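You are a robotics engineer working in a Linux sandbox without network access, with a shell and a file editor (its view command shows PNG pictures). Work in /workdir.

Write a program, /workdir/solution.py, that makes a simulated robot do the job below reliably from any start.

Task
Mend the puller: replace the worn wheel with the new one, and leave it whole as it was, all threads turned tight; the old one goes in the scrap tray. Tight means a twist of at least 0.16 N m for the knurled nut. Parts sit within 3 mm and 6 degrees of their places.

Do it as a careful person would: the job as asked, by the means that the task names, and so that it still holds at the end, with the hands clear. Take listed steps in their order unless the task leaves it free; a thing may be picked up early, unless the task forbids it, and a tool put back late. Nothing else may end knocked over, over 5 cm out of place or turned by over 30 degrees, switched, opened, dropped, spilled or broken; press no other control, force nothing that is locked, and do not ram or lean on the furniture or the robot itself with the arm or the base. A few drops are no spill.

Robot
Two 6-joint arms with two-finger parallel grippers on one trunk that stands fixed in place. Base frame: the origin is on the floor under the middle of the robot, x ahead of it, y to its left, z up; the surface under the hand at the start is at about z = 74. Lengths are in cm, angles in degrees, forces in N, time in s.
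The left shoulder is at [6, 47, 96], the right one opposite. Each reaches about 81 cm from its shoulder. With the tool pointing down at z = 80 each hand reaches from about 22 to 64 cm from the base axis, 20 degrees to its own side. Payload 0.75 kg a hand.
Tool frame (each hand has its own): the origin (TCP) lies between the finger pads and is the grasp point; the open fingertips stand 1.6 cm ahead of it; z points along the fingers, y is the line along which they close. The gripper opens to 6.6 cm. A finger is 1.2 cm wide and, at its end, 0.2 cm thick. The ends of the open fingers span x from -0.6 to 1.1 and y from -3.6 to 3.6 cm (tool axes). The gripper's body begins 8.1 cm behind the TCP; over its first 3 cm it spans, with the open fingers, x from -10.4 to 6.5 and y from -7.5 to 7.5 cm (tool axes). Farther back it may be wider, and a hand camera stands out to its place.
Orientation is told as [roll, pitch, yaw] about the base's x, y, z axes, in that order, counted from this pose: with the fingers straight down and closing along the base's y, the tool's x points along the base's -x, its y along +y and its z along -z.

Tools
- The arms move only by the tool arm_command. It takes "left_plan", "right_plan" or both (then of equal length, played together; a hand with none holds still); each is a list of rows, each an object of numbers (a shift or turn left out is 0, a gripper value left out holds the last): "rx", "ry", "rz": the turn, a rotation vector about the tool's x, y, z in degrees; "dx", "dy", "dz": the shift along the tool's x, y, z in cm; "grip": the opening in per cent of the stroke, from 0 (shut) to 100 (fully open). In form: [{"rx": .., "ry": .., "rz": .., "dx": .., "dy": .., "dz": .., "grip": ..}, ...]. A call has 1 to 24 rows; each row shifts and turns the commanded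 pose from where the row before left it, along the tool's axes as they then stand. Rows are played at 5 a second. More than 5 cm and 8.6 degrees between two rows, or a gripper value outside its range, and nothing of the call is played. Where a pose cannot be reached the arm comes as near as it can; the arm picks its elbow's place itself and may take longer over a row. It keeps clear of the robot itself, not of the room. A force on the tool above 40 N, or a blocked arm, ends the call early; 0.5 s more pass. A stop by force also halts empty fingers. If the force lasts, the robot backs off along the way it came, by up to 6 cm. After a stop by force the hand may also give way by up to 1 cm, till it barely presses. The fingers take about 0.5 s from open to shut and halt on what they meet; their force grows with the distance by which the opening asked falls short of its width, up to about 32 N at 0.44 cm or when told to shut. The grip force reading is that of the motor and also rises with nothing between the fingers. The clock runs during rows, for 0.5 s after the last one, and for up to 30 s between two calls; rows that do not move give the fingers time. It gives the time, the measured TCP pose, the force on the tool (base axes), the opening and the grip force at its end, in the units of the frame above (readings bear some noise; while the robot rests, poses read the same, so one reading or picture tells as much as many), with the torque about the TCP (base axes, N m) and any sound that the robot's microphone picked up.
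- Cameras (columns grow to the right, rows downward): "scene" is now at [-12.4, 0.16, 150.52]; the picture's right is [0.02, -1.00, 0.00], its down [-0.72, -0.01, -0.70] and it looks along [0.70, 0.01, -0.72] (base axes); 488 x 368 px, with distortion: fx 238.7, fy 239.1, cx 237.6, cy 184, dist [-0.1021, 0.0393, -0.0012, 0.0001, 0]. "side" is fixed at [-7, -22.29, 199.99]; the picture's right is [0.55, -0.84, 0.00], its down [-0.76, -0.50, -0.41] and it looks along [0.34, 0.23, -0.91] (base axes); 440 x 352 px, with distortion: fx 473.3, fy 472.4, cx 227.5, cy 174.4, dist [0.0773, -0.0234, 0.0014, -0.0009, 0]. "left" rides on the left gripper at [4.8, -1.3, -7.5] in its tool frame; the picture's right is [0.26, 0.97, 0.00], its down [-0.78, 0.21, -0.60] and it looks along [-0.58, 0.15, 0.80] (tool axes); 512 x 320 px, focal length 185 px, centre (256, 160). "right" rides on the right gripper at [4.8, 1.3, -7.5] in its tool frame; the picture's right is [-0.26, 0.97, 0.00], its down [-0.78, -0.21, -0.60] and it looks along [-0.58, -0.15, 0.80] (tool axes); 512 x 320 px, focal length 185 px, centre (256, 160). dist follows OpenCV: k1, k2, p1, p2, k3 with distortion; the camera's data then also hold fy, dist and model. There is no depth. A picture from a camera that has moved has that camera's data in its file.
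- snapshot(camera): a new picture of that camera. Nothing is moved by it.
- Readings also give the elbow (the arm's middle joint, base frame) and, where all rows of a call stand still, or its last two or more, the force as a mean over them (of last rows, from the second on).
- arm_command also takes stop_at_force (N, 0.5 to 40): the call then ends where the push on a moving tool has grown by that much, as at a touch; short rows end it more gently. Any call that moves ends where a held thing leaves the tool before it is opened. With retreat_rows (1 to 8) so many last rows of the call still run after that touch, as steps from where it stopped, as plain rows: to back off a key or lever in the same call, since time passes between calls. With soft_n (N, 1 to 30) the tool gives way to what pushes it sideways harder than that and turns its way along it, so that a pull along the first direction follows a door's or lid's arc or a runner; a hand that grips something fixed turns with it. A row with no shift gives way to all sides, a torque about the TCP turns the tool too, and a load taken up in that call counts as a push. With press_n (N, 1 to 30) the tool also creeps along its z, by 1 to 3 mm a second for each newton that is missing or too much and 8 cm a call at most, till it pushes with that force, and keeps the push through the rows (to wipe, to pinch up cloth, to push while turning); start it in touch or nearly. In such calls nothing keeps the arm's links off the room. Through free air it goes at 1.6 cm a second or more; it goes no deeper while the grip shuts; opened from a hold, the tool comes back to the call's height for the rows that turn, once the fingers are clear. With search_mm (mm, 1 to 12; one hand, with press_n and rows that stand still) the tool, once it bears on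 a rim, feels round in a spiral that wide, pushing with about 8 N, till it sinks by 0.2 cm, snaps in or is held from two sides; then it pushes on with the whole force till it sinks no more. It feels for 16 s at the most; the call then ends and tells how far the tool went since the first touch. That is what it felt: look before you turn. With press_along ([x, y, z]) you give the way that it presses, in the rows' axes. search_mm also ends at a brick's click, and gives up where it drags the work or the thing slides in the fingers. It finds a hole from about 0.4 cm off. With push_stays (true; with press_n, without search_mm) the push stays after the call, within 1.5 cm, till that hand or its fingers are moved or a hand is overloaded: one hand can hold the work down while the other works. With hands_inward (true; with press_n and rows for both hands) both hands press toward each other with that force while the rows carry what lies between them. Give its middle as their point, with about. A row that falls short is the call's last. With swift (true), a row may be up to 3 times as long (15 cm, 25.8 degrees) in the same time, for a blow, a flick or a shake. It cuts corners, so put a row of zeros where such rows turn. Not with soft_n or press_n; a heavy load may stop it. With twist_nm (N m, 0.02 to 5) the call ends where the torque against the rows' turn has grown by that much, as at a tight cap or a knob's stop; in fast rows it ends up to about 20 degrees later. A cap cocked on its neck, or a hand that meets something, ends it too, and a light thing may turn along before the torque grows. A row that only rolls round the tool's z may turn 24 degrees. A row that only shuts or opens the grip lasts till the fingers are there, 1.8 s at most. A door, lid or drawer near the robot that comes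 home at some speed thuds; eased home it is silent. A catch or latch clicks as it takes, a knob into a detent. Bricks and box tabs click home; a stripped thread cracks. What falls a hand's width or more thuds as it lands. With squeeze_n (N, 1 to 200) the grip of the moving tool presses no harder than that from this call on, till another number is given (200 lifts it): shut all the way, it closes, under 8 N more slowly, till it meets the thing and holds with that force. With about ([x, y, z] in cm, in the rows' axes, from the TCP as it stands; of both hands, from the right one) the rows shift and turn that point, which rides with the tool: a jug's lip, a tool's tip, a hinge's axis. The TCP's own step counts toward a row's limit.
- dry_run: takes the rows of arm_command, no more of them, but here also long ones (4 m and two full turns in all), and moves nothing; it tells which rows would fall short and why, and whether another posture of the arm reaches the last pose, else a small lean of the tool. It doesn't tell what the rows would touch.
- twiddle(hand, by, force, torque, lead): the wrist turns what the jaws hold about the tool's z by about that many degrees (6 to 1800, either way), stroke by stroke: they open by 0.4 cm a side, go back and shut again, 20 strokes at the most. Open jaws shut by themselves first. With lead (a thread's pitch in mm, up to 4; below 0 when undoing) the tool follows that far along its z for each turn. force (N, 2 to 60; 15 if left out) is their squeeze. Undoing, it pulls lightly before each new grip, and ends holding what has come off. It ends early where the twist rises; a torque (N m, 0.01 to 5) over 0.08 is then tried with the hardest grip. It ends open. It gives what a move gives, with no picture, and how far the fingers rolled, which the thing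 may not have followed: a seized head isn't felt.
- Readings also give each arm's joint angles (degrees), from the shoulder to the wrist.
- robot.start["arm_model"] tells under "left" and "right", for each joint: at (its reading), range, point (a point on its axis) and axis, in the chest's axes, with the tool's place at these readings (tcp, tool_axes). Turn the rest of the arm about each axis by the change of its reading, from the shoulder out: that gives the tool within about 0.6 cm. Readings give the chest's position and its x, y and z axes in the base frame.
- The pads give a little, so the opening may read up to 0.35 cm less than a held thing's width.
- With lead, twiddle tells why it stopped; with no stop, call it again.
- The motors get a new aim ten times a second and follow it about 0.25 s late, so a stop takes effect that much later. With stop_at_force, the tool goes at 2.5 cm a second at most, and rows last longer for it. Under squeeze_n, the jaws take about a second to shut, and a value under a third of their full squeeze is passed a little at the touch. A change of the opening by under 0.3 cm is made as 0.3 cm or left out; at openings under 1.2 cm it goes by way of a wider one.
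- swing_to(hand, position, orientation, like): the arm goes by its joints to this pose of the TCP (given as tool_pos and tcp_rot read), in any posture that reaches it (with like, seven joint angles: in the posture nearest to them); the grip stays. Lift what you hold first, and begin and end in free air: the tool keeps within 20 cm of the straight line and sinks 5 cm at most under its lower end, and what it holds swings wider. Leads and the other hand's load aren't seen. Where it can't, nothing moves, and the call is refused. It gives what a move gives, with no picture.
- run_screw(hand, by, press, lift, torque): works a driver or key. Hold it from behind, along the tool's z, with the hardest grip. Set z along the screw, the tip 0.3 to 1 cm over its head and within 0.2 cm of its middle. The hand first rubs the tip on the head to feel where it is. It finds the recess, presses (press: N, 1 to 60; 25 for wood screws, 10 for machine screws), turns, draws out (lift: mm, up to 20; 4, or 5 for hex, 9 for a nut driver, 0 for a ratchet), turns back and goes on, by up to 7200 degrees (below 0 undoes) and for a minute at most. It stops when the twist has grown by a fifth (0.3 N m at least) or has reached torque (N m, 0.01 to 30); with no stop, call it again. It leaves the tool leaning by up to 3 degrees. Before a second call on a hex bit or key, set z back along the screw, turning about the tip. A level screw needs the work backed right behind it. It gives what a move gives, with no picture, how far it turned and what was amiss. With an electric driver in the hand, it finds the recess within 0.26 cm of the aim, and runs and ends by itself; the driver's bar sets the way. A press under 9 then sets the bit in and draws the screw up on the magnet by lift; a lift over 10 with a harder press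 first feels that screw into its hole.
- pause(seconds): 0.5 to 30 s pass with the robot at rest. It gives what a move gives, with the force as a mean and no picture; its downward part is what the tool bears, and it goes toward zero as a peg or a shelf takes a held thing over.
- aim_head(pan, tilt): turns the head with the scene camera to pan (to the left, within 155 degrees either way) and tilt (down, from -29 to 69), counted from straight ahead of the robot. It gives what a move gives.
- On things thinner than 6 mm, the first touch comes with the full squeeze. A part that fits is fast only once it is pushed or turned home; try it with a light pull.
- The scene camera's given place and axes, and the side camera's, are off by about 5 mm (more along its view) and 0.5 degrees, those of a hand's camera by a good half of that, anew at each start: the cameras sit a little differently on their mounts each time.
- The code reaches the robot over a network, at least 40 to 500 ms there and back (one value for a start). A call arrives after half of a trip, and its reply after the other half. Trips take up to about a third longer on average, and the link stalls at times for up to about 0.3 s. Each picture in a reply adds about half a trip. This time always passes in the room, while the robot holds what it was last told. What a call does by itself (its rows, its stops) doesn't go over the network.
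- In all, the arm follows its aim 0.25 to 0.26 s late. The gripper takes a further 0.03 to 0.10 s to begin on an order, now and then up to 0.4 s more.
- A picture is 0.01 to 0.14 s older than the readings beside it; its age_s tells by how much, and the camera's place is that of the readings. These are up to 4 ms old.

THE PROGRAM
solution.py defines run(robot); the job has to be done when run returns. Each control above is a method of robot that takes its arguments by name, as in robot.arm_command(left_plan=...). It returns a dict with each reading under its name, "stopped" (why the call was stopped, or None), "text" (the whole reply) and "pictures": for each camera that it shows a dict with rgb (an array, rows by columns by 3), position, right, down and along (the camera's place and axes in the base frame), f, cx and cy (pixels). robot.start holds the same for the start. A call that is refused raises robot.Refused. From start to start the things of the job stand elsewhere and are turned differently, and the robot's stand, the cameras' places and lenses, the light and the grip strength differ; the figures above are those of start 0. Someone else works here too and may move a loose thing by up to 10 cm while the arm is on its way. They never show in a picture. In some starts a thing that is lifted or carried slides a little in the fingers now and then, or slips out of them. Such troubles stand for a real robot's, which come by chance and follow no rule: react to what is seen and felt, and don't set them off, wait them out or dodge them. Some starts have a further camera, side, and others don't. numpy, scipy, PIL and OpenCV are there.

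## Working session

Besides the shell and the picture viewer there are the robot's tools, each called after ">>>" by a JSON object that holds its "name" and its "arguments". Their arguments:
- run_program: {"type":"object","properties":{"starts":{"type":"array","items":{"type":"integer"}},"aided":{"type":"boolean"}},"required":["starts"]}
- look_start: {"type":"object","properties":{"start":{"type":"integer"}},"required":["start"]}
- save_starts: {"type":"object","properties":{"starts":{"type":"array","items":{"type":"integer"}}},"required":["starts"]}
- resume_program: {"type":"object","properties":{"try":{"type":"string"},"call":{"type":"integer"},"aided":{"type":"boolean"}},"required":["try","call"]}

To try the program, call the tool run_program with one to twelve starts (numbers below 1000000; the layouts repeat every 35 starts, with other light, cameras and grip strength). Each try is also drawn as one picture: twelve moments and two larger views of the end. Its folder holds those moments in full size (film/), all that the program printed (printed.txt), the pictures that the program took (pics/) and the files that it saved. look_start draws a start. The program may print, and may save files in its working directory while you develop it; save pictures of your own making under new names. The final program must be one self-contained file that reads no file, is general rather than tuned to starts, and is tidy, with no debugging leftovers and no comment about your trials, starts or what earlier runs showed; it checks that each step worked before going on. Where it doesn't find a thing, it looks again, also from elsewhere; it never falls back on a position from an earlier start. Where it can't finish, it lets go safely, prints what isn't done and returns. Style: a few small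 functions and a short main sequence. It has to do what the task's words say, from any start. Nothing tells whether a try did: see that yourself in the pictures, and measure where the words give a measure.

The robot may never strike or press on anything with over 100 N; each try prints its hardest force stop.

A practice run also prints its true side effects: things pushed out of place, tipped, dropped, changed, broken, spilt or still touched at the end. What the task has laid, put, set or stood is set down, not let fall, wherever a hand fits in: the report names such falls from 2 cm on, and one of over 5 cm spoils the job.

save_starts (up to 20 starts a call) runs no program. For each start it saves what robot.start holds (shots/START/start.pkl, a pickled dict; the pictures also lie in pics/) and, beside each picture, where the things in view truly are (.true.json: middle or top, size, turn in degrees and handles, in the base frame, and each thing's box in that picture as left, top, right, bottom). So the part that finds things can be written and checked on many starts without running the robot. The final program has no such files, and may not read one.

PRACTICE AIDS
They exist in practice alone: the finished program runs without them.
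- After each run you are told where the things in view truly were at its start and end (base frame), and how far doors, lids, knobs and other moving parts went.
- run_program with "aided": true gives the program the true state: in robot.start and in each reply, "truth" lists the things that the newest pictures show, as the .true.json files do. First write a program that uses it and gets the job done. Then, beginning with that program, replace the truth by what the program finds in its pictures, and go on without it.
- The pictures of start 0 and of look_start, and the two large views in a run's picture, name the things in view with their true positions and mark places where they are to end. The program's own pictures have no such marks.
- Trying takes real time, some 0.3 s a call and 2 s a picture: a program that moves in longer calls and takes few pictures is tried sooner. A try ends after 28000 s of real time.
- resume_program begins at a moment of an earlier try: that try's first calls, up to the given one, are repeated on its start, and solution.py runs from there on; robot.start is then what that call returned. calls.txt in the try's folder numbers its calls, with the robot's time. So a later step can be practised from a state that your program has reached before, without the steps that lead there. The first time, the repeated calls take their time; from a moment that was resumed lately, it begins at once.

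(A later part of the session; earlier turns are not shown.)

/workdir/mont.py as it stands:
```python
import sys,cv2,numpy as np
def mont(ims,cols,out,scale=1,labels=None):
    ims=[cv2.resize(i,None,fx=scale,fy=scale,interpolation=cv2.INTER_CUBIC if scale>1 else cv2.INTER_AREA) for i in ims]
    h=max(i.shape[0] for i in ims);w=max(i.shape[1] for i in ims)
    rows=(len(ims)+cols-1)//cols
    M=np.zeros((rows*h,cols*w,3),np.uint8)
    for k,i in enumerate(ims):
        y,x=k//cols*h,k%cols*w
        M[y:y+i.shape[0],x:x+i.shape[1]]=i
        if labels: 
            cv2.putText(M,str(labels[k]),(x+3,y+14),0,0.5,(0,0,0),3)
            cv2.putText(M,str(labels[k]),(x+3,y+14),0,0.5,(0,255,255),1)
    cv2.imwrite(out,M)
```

View /workdir/v/a.png

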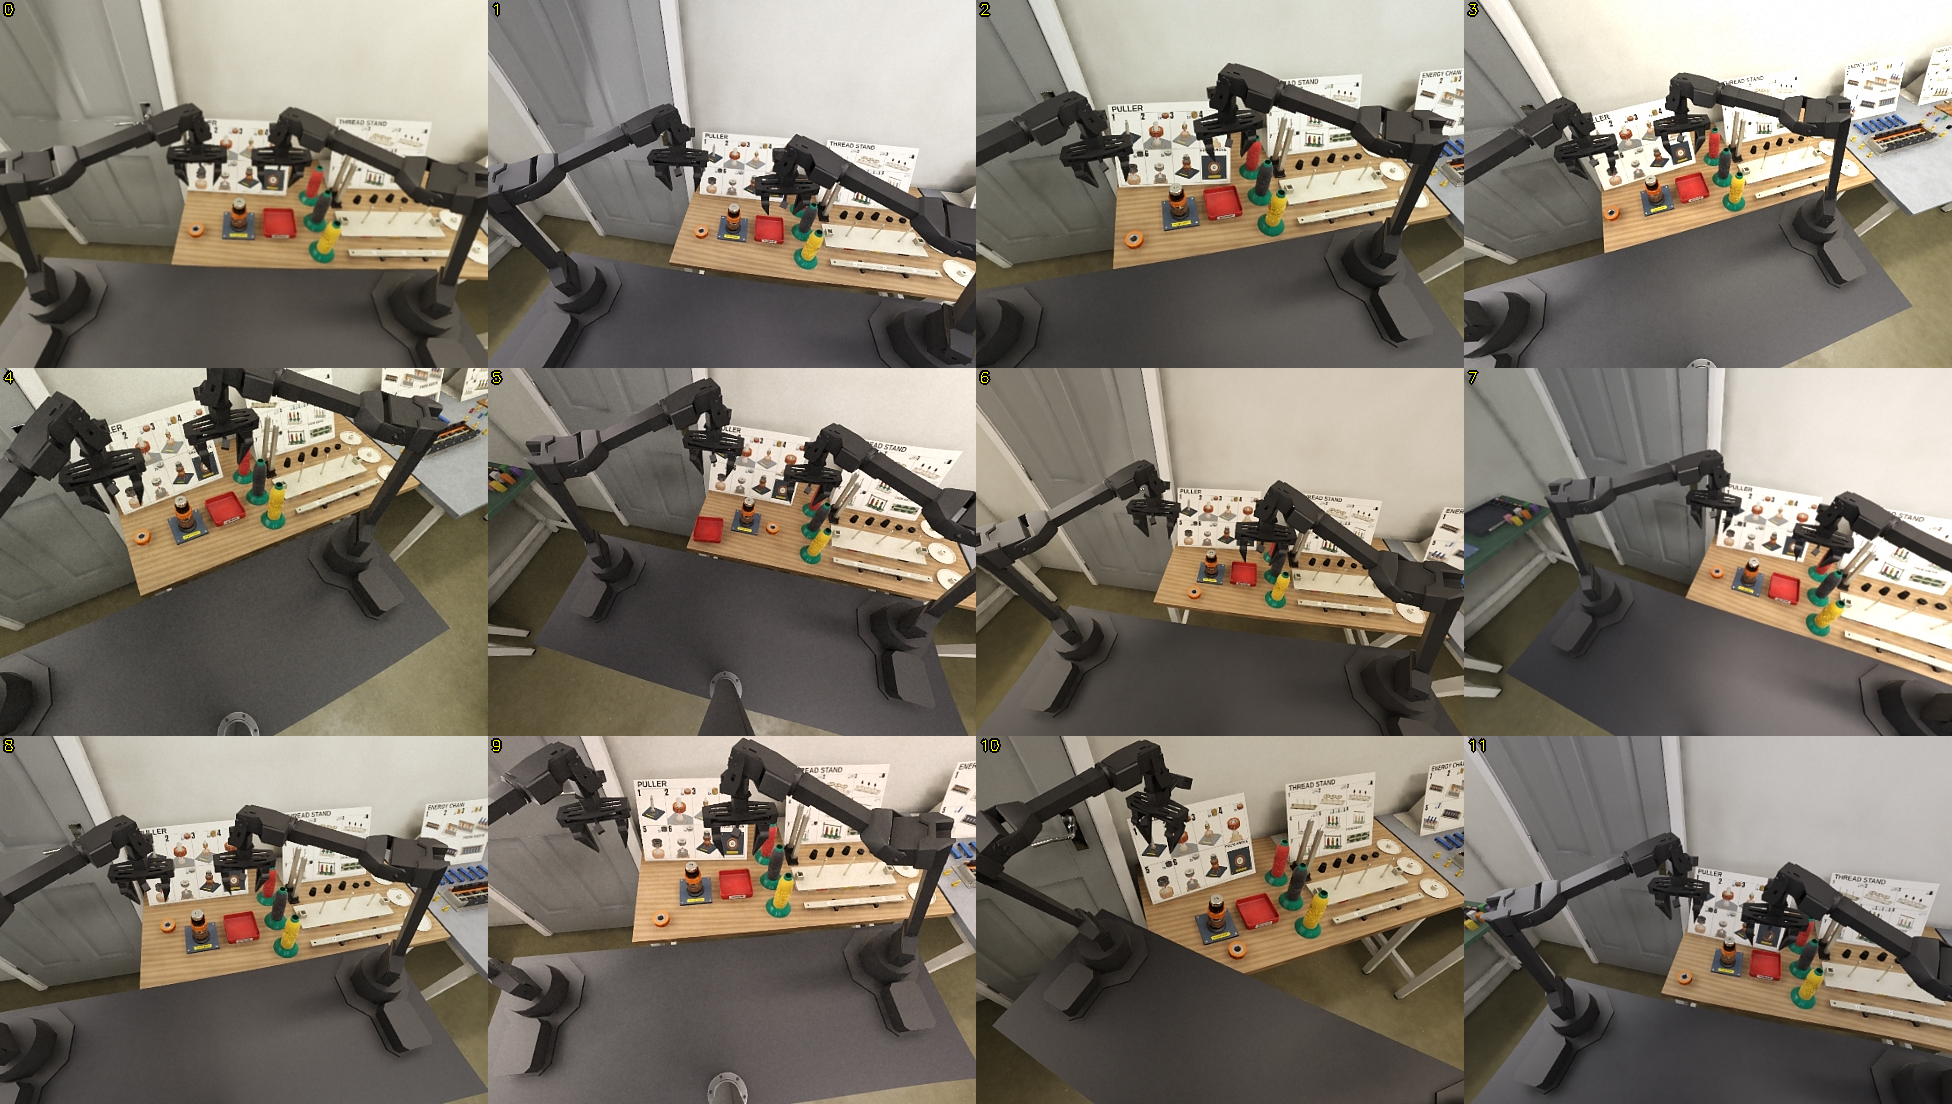

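View /workdir/v/b.png

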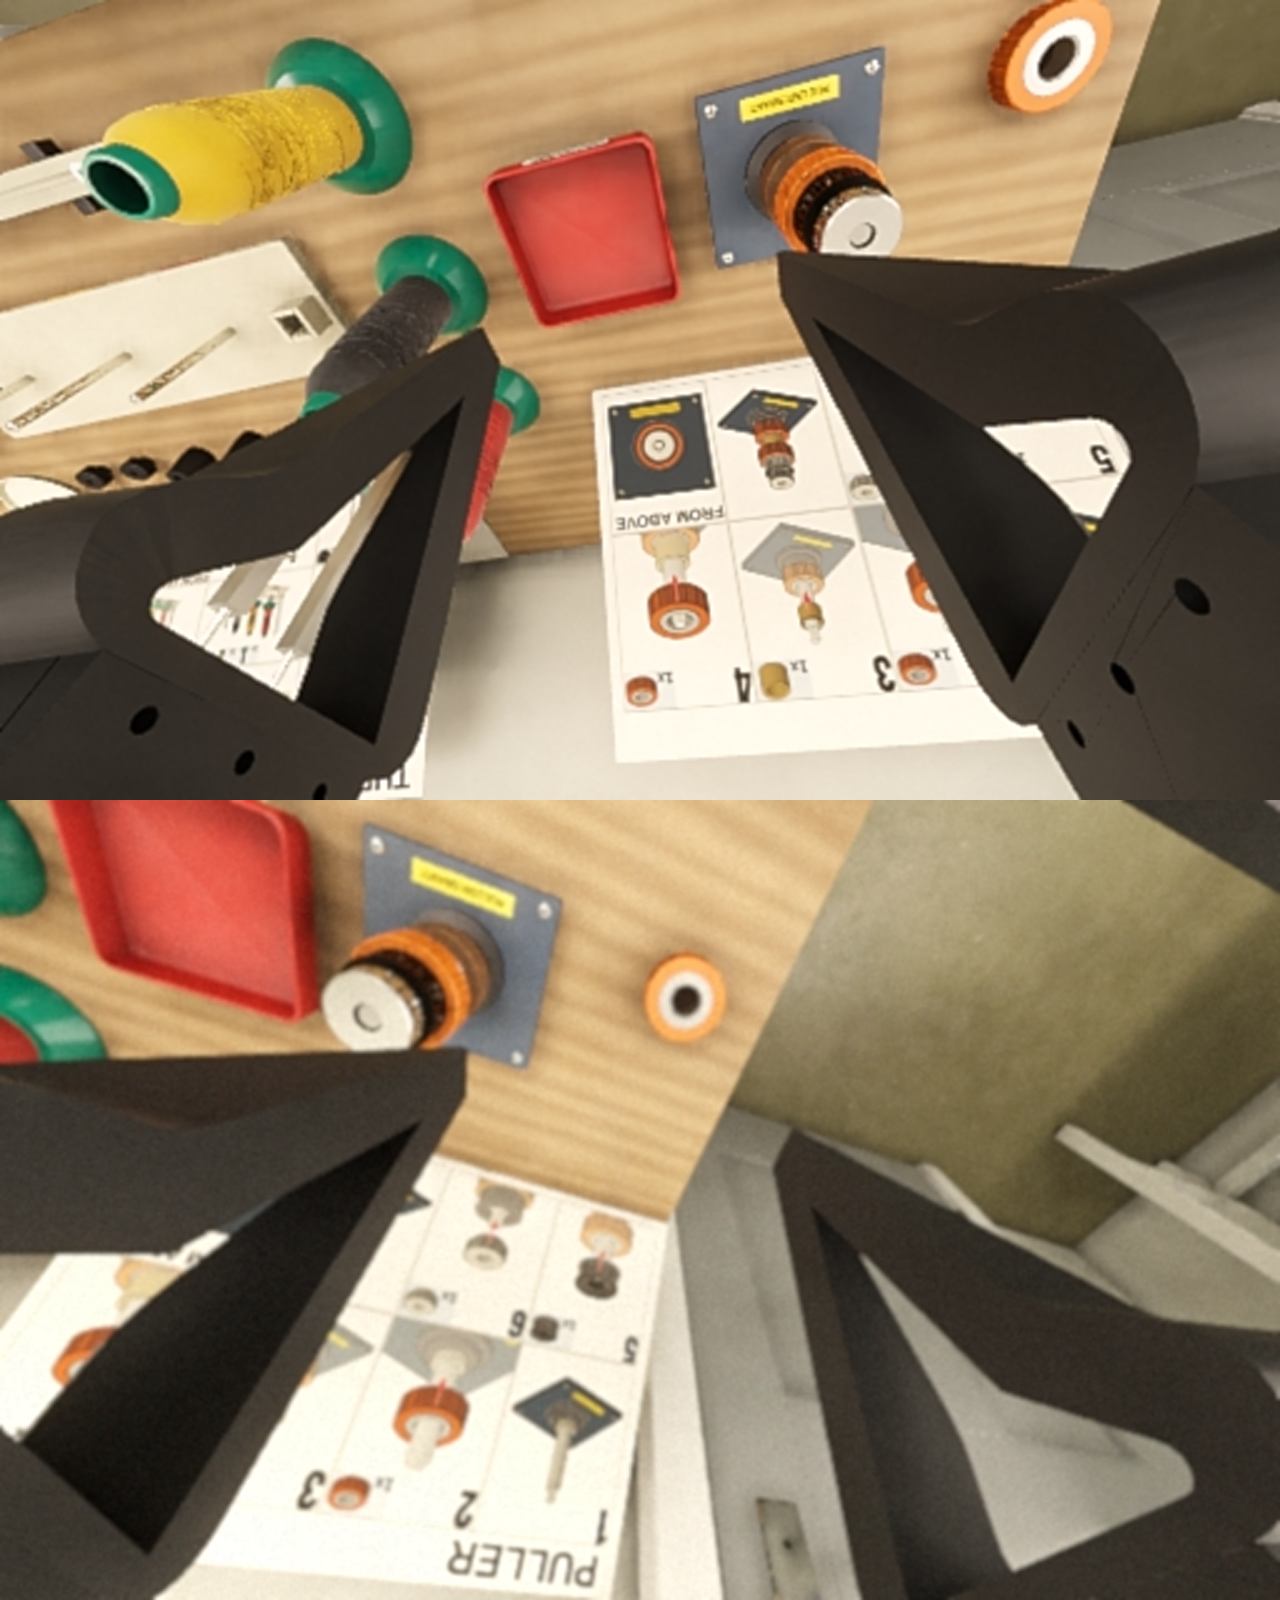

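```bash
cd /workdir; python3 -c "
from mont import *
mont([cv2.imread(f'shots/{i}/pics/000_scene.png') for i in range(12,35)],5,'v/a.png',0.8,list(range(12,35)))
mont([cv2.imread(f'shots/{i}/pics/000_left.png') for i in range(16)],4,'v/b.png',0.95,list(range(16)))
"
```

```text
(no output)
```

View /workdir/v/a.png

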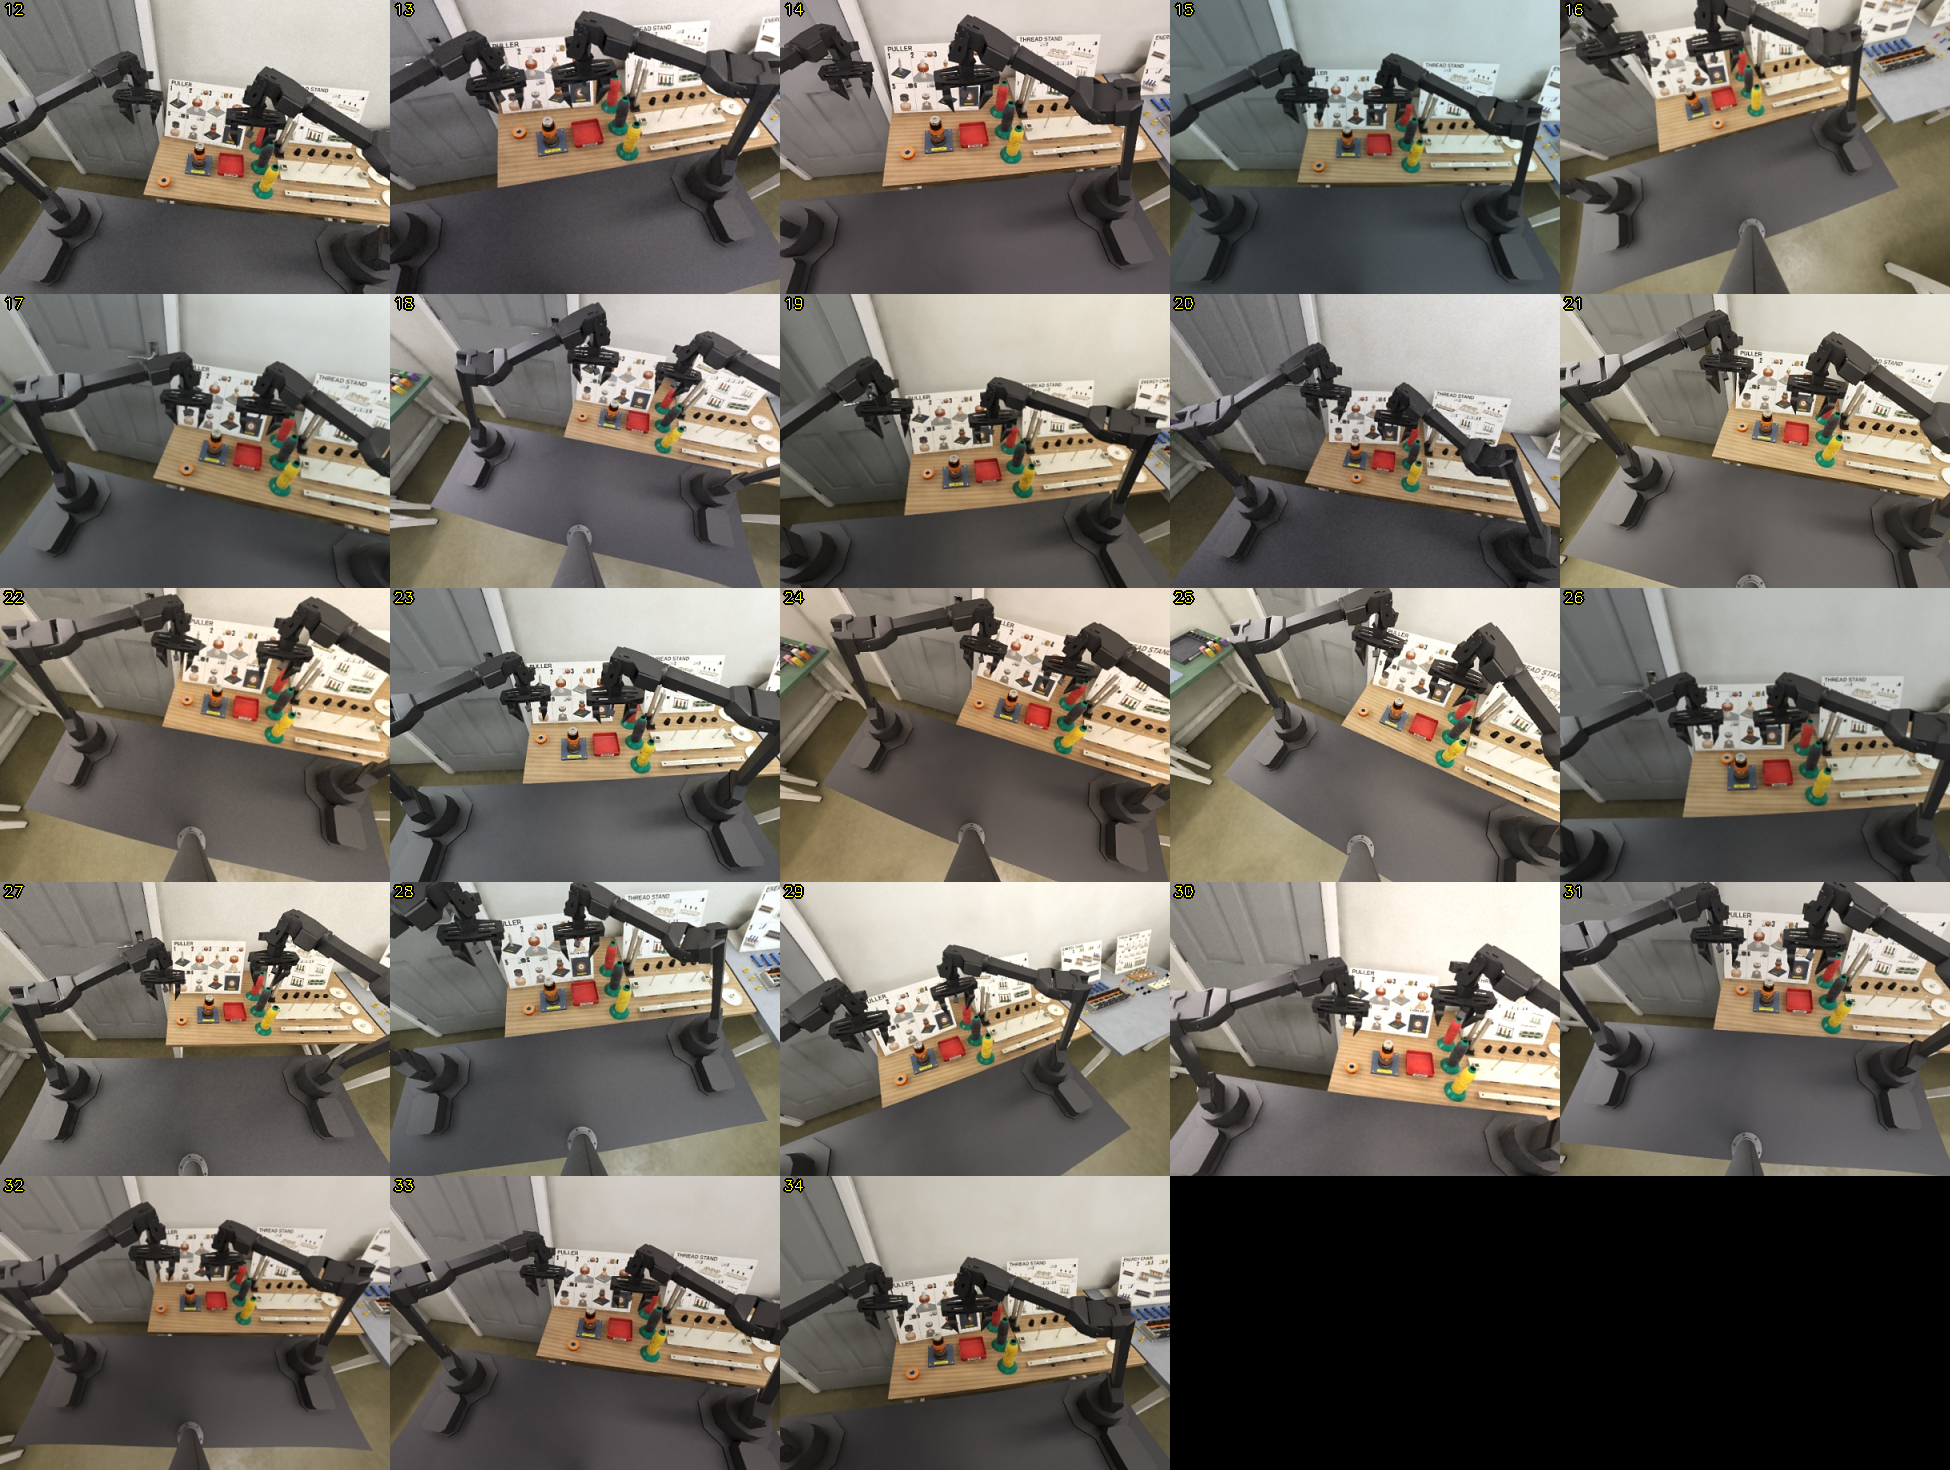

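View /workdir/v/b.png

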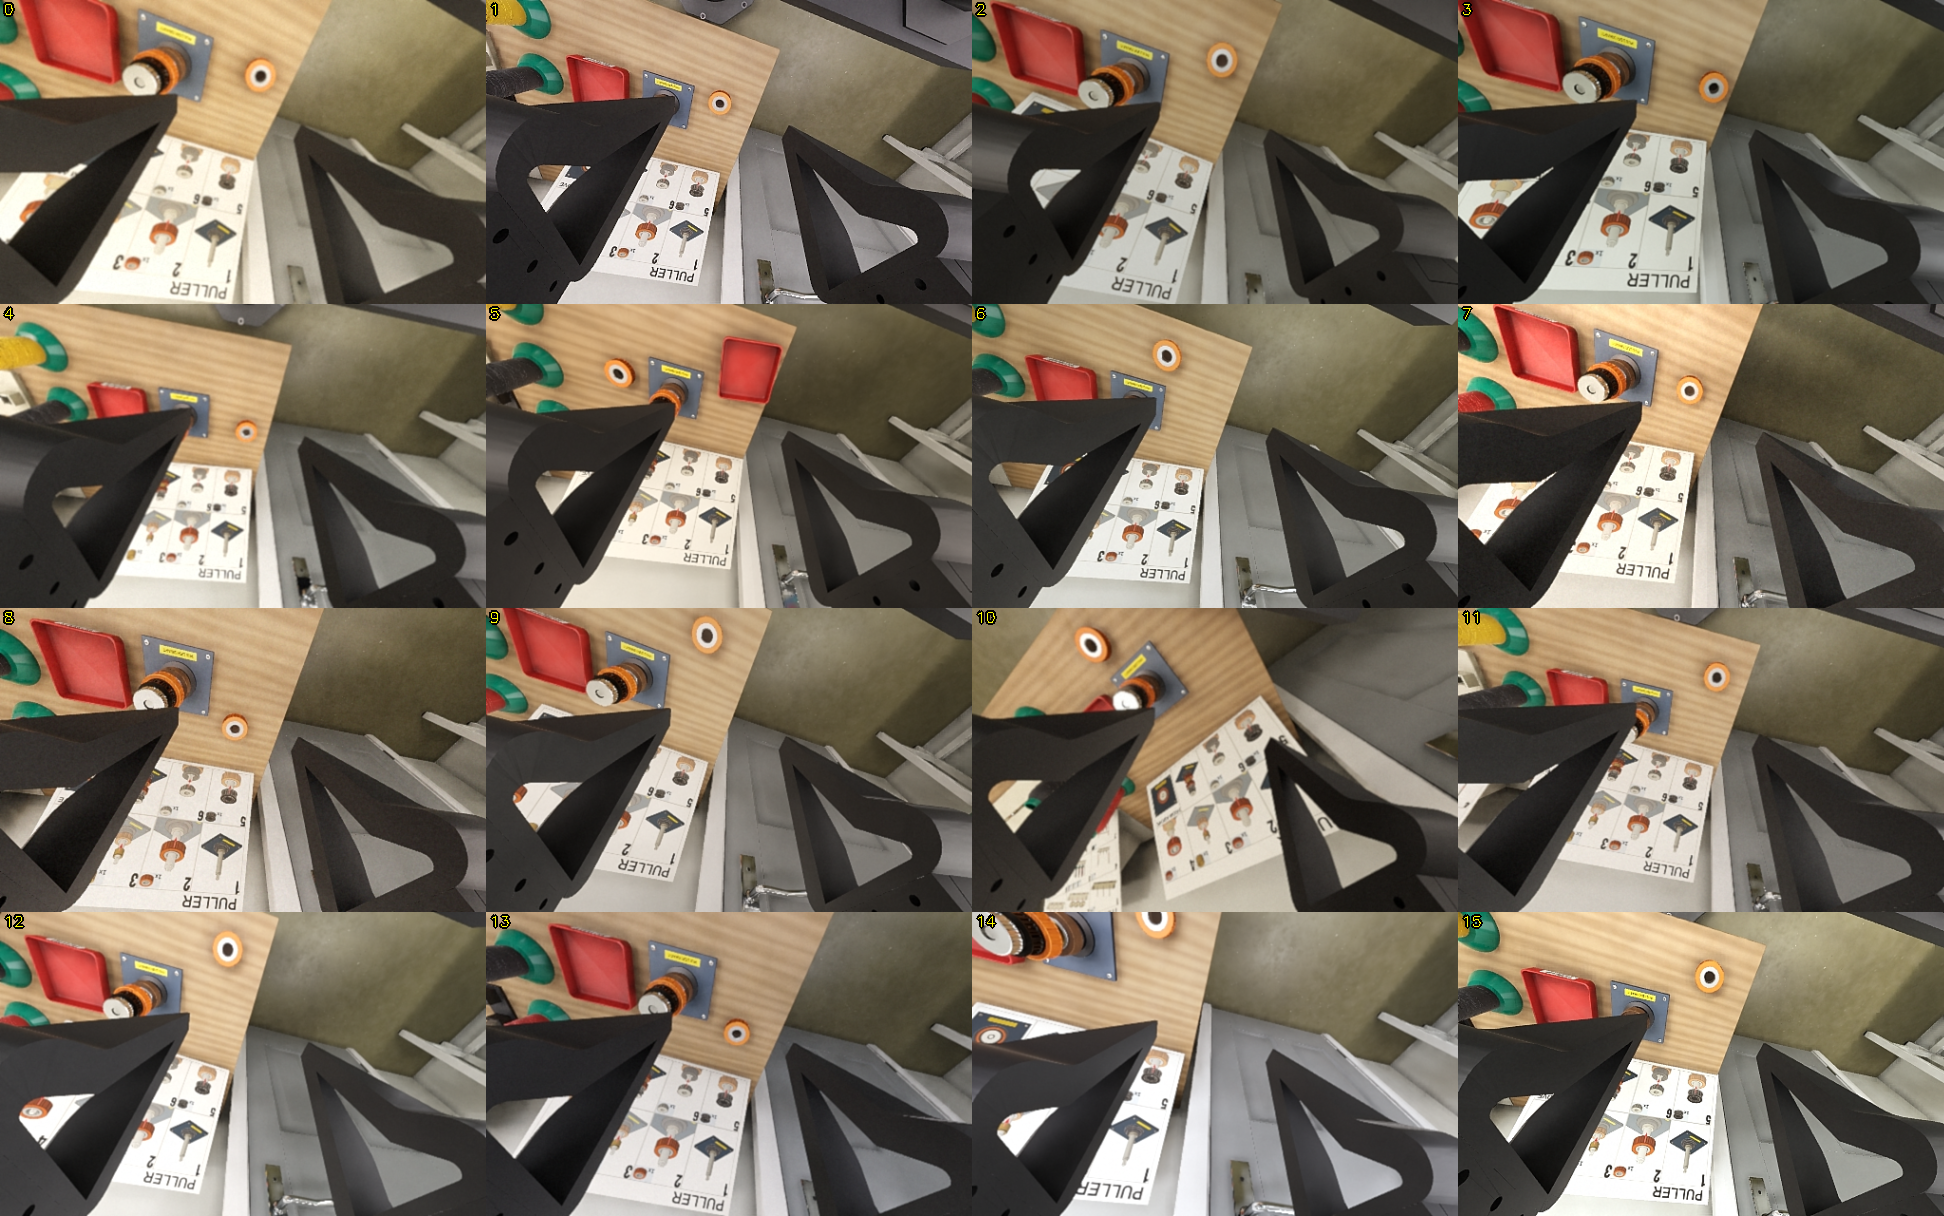

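```bash
cd /workdir; mkdir -p dev; cat > dev/base0.py <<'E'
import numpy as np, cv2, time, pickle
from scipy.spatial.transform import Rotation as Rot
R0=np.diag([-1.,1,-1])
def ori(rpy): return Rot.from_euler('xyz',rpy,degrees=True).as_matrix()@R0
def rpy(R): return Rot.from_matrix(R@R0).as_euler('xyz',degrees=True)
class Arm:
    def __init__(s,robot,name):
        s.robot=robot; s.n=name; s.r=robot.start
        s.cp,s.cR=s.pose()
    def pose(s,r=None):
        r=r or s.r
        return np.array(r[s.n+'_tool_pos'],float),ori(r[s.n+'_tcp_rot'])
    def rows(s,p,R,step=2.5,ang=6,grip=None):
        rv=Rot.from_matrix(s.cR.T@R).as_rotvec()
        n=int(max(1,np.ceil(np.linalg.norm(p-s.cp)/step),np.ceil(np.degrees(np.linalg.norm(rv))/ang)))
        out=[];d=(p-s.cp)/n;Rc=s.cR.copy()
        for i in range(n):
            t=Rc.T@d; w=np.degrees(rv/n)
            row=dict(dx=t[0],dy=t[1],dz=t[2],rx=w[0],ry=w[1],rz=w[2])
            row={k:float(v) for k,v in row.items()}
            if grip is not None: row['grip']=grip
            out.append(row); Rc=Rc@Rot.from_rotvec(rv/n).as_matrix()
        return out
    def go(s,p,R=None,step=2.5,ang=6,grip=None,rest=0,**kw):
        p=np.array(p,float); R=s.cR if R is None else R
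        rows=s.rows(p,R,step,ang,grip)+[{'dx':0.0}]*rest
        while rows:
            s.r=s.robot.arm_command(**{s.n+'_plan':rows[:24]},**kw); rows=rows[24:]
            if s.r['stopped']: print('STOP',s.r['stopped']); break
        s.cp,s.cR=p,R
        q,Q=s.pose()
        print(s.n,'cmd',p.round(2),rpy(R).round(1),'got',q,rpy(Q).round(1),'F',s.r[s.n+'_ft_force'],'w',s.r[s.n+'_width'],'t',s.r['clock'],'pics',list(s.r.get('pictures',{})))
        return s.r
E
cat > dev/e1.py <<'E'
def run(robot):
    print([m for m in dir(robot) if not m.startswith('_')])
    L=Arm(robot,'left');Rr=Arm(robot,'right')
    t=time.time()
    r=Rr.go([33,-18,106]); print(r['text']); print(list(r)); print(time.time()-t)
    r=L.go([45,6,100],ori([0,-20,0]))
    r=robot.snapshot(camera='left'); print(r['text']); print(list(r))
    r=L.go([38.5,0.5,94],ori([0,0,0]))
    robot.snapshot(camera='left')
    r=L.go([38.5,0.5,94],ori([0,0,0]))
    r=L.go([38.5,0.5,91.5],ori([0,0,0]))
    robot.snapshot(camera='left')
    r=L.go([38.5,0.5,96],ori([0,0,0]))
    r=L.go([38.5,12,96],ori([0,0,-90]))
    r=L.go([38.5,8,86],ori([-25,0,0])@ori([0,0,0]).T@ori([0,0,-90]))
    robot.snapshot(camera='left')
    r=L.go([35.4,16.2,90],ori([0,0,0]))
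    r=L.go([35.4,16.2,80],ori([0,0,0]))
    robot.snapshot(camera='left')
    r=L.go([35.4,16.2,100],ori([0,0,0]))
    r=L.go([48,10,92],ori([0,-30,0]))
    robot.snapshot(camera='left')
    r=L.go([48,-3,92],ori([0,-30,0]))
    robot.snapshot(camera='left')
    r=L.go([35.4,16.2,100],ori([0,0,0]))
E
cat dev/base0.py dev/e1.py > solution.py
```

```text
(no output)
```

>>> {"name": "run_program", "arguments": {"starts": [0], "aided": true}}

```text
start 0: the program ran to its end; ended at 33 s after 21 calls; force stops 0; side effects: none; picture: runs/003_start0/film.png
truly, at the start (base frame, cm): wheel middle [35.4, 16.2, 75.1], turned 81.0 degrees; wheel middle [38.5, 0.5, 83.1], turned -90.0 degrees; toothed pulley middle [38.5, 0.5, 85.2], turned -90.0 degrees; knurled nut middle [38.5, 0.5, 87.3], turned -90.0 degrees; worn wheel middle [38.5, 0.5, 78.5], turned -90.0 degrees; scrap tray top [39.5, -14.7, 74.4], turned -90.0 degrees; binding thread cone middle [28.5, -29.2, 82.4], turned -40.0 degrees; scrap tray middle [39.5, -14.7, 75.5], turned -90.0 degrees; binding thread cone middle [41.0, -29.2, 82.4], turned 10.0 degrees; binding thread cone middle [53.5, -29.2, 82.4], turned -90.0 degrees; square post middle [50.0, -39.7, 86.6], turned -90.0 degrees; puller leaflet middle [64.8, 1.5, 87.3], turned -92.0 degrees; square post middle [56.0, -39.7, 86.6], turned -90.0 degrees
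truly, at the end (base frame, cm): wheel middle [35.4, 16.2, 75.1], turned 81.0 degrees; wheel middle [38.5, 0.5, 83.1], turned -90.0 degrees; toothed pulley middle [38.5, 0.5, 85.2], turned -90.0 degrees; knurled nut middle [38.5, 0.5, 87.3], turned -90.0 degrees; worn wheel middle [38.5, 0.5, 78.5], turned -90.0 degrees; scrap tray top [39.5, -14.7, 74.4], turned -90.0 degrees; binding thread cone middle [28.5, -29.2, 82.4], turned -40.0 degrees; binding thread cone middle [41.0, -29.2, 82.4], turned 10.0 degrees; scrap tray middle [39.5, -14.7, 75.5], turned -90.0 degrees; binding thread cone middle [53.5, -29.2, 82.4], turned -90.0 degrees; square post middle [50.0, -39.7, 86.6], turned -90.0 degrees; puller leaflet middle [64.8, 1.5, 87.3], turned -92.0 degrees; square post middle [56.0, -39.7, 86.6], turned -90.0 degrees; post holder middle [53.0, -39.7, 75.6], turned 0.0 degrees; door lever middle [71.4, 41.1, 102.1], turned to -0.0 degrees (shut 0.0, open 40.0)
truly, parts that move: door lever turns from 0 (shut) to 40 (open) degrees: -0 at the start, -0 to -0 on the way, -0 at the end
6, 0.1]
right_ft_force: [4.2, 5.2, 2.6]
right_torque: [0.02, -0.01, -0.01]
right_width: 6.59
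right_finger_force: 0.1
right_joint angles: [47.3, 8.2, 0.0, 80.3, -0.1, 92.5, 47.2]
right_elbow: [12.9, -39.51, 124.79]
right joints allow a turn about the tool's z of: [120.0, -220.0]
chest position: [0.01, 0.01, 96.01]
chest axes: [[1.0, 0.0, 0.0], [0.0, 1.0, 0.0], [0.0, 0.0, 1.0]]
head pan, tilt: [1.1, 45.9]
['stopped', 'text', 'clock', 'left_tool_pos', 'left_tcp_rot', 'left_ft_force', 'left_torque', 'left_width', 'left_finger_force', 'left_joint angles', 'left_elbow', 'right_tool_pos', 'right_tcp_rot', 'right_ft_force', 'right_torque', 'right_width', 'right_finger_force', 'right_joint angles', 'right_elbow', "right joints allow a turn about the tool's z of", 'chest position', 'chest axes', 'head pan, tilt', 'truth', 'pictures']
0.35909509658813477
left cmd [ 45.   6. 100.] [  0. -20.   0.] got [ 44.69   6.02 100.06] [  0.1 -19.4  -0. ] F [-3.4, 4.7, -1.2] w 6.59 t 3.7 pics []
taken
['stopped', 'text', 'taken', 'truth', 'pictures']
left cmd [38.5  0.5 94. ] [0. 0. 0.] got [38.52  0.54 94.24] [ 0.  -0.2  0. ] F [-7.5, 10.3, -1.9] w 6.59 t 6.1 pics []
left cmd [38.5  0.5 94. ] [0. 0. 0.] got [38.51  0.51 94.25] [ 0.1 -0.1  0. ] F [-7.2, 9.7, -1.9] w 6.59 t 7.5 pics []
left cmd [38.5  0.5 91.5] [0. 0. 0.] got [38.59  0.41 91.61] [0.3 0.  0. ] F [3.2, -5.7, 2.0] w 6.59 t 8.5 pics []
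left cmd [38.5  0.5 96. ] [0. 0. 0.] got [38.56  0.44 96.2 ] [ 0.  -0.1  0.1] F [-6.4, 8.7, -2.8] w 6.59 t 10.1 pics []
left cmd [38.5 12.  96. ] [  0.   0. -90.] got [38.53 11.78 95.29] [ -0.5   0.6 -89.7] F [6.4, -7.1, 0.8] w 6.59 t 13.9 pics []
left cmd [38.5  8.  86. ] [ -0. -25. -90.] got [38.53  7.71 86.63] [  0.6 -25.4 -90.6] F [0.7, -0.5, 2.1] w 6.59 t 15.7 pics []
left cmd [35.4 16.2 90. ] [0. 0. 0.] got [35.16 16.28 89.18] [ 0.6  0.9 -0.3] F [0.2, 0.2, -4.9] w 6.59 t 20.2 pics []
left cmd [35.4 16.2 80. ] [0. 0. 0.] got [35.57 15.84 80.62] [-0.6 -0.4 -0. ] F [0.8, -0.7, 2.6] w 6.59 t 21.8 pics []
left cmd [ 35.4  16.2 100. ] [0. 0. 0.] got [35.29 16.15 98.98] [0.7 0.9 0.1] F [1.0, -1.0, -4.0] w 6.59 t 24.6 pics []
left cmd [48. 10. 92.] [  0. -30.   0.] got [47.74 10.17 92.11] [  0.2 -29.3   0.1] F [-4.0, 5.1, 0.6] w 6.59 t 26.8 pics []
left cmd [48. -3. 92.] [  0. -30.   0.] got [47.94 -2.53 92.11] [  0.2 -29.9  -0.1] F [-3.6, 4.5, 1.0] w 6.59 t 29.2 pics []
left cmd [ 35.4  16.2 100. ] [0. 0. 0.] got [35.43 16.44 99.6 ] [0.3 0.  0.3] F [5.6, -5.6, 0.2] w 6.59 t 32.6 pics []
```

```bash
cd /workdir; ls -R runs/003_start0; cat runs/003_start0/calls.txt; head -12 runs/003_start0/printed.txt; cat runs/003_start0/pics/*_left.json | head -c 1500; python3 -c "
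from mont import *
import glob
fs=sorted(glob.glob('runs/003_start0/pics/*left.png'))
mont([cv2.imread(f) for f in fs[-7:]],2,'v/a.png',1.9,[f[-14:] for f in fs[-7:]])
"
```

```text
runs/003_start0:
calls.txt
film
film.png
pics
printed.txt
solution.py

runs/003_start0/film:
00_0s.png
01_6s.png
02_6s.png
03_14s.png
04_14s.png
05_20s.png
06_20s.png
07_27s.png
08_27s.png
09_33s.png
10_33s.png
11_33s.png

runs/003_start0/pics:
000_left.json
000_left.png
000_right.json
000_right.png
000_scene.json
000_scene.png
000_side.json
000_side.png
003_left.json
003_left.png
006_left.json
006_left.png
009_left.json
009_left.png
014_left.json
014_left.png
018_left.json
018_left.png
022_left.json
022_left.png
024_left.json
024_left.png
1 1.5 s arm_command
2 3.7 s arm_command
3 4.0 s snapshot
4 6.1 s arm_command
5 6.4 s snapshot
6 7.5 s arm_command
7 8.5 s arm_command
8 8.8 s snapshot
9 10.1 s arm_command
10 13.9 s arm_command
11 15.7 s arm_command
12 16.0 s snapshot
13 20.2 s arm_command
14 21.8 s arm_command
15 22.1 s snapshot
16 24.6 s arm_command
17 26.8 s arm_command
18 27.1 s snapshot
19 29.2 s arm_command
20 29.5 s snapshot
21 32.6 s arm_command
['Refused', 'start']
right cmd [ 33. -18. 106.] [-0.7  0.5  0.2] got [ 33.04 -17.76 105.62] [-0.8  0.6  0.1] F [4.2, 5.2, 2.6] w 6.59 t 1.5 pics []
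clock: 1.5
left_tool_pos: [33.38, 11.45, 103.38]
left_tcp_rot: [0.7, 0.6, -0.2]
left_ft_force: [-0.3, 1.4, -0.4]
left_torque: [-0.03, -0.08, 0.03]
left_width: 6.59
left_finger_force: 0.1
left_joint angles: [52.4, 18.7, 0.0, 69.8, 0.1, 92.6, 52.1]
left_elbow: [15.29, 34.9, 122.5]
right_tool_pos: [33.04, -17.76, 105.62]
{"position": [28.66, 10.07, 110.86], "right": [-0.2507, 0.9679, 0.017], "down": [0.7831, 0.1925, 0.5913], "along": [0.5691, 0.1616, -0.8062], "f": 184.8, "cx": 256.0, "cy": 160.0, "age_s": 0.112}{"position": [37.72, 4.72, 105.47], "right": [-0.2406, 0.9671, -0.0828], "down": [0.5333, 0.203, 0.8212], "along": [0.8111, 0.1534, -0.5646], "f": 184.8, "cx": 256.0, "cy": 160.0, "age_s": 0.115}{"position": [33.68, -0.77, 101.66], "right": [-0.2551, 0.9669, 0.0022], "down": [0.7749, 0.2031, 0.5985], "along": [0.5783, 0.1543, -0.8011], "f": 184.8, "cx": 256.0, "cy": 160.0, "age_s": 0.12}{"position": [33.75, -0.91, 98.96], "right": [-0.2548, 0.9669, 0.0063], "down": [0.7766, 0.2007, 0.5971], "along": [0.5761, 0.157, -0.8021], "f": 184.8, "cx": 256.0, "cy": 160.0, "age_s": 0.112}{"position": [37.25, 15.23, 91.16], "right": [0.9683, 0.2274, -0.103], "down": [0.1972, -0.4434, 0.8743], "along": [0.1532, -0.867, -0.4742], "f": 184.8, "cx": 256.0, "cy": 160.0, "age_s": 0.119}{"position": [30.72, 14.6, 88.01], "right": [-0.2551, 0.9669, -0.0104], "down": [0.772, 0.2102, 0.5998], "along": [0.5821, 0.1449, -0.8], "f": 184.8, "cx": 256.0, "cy": 160.0, "age_s": 0.12}{"position": [39.95, 8.83, 96.24], "right": [-0.225, 0.9669, -0.1205], "down": [0.3831, 0.2014, 0.9015], "along": [0.8959, 0.1567, -0.4157], "f": 184.8, "cx": 256.0, "cy": 160.0, "age_s": 0.098}{"position": [40.1, -3.85, 96.24], "right": [-0.2214, 0.9672, -0.1244], "down": [0.3752, 0.2022, 0.9046], "along": [0.9001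, 0.1537, -0.4077], 
```

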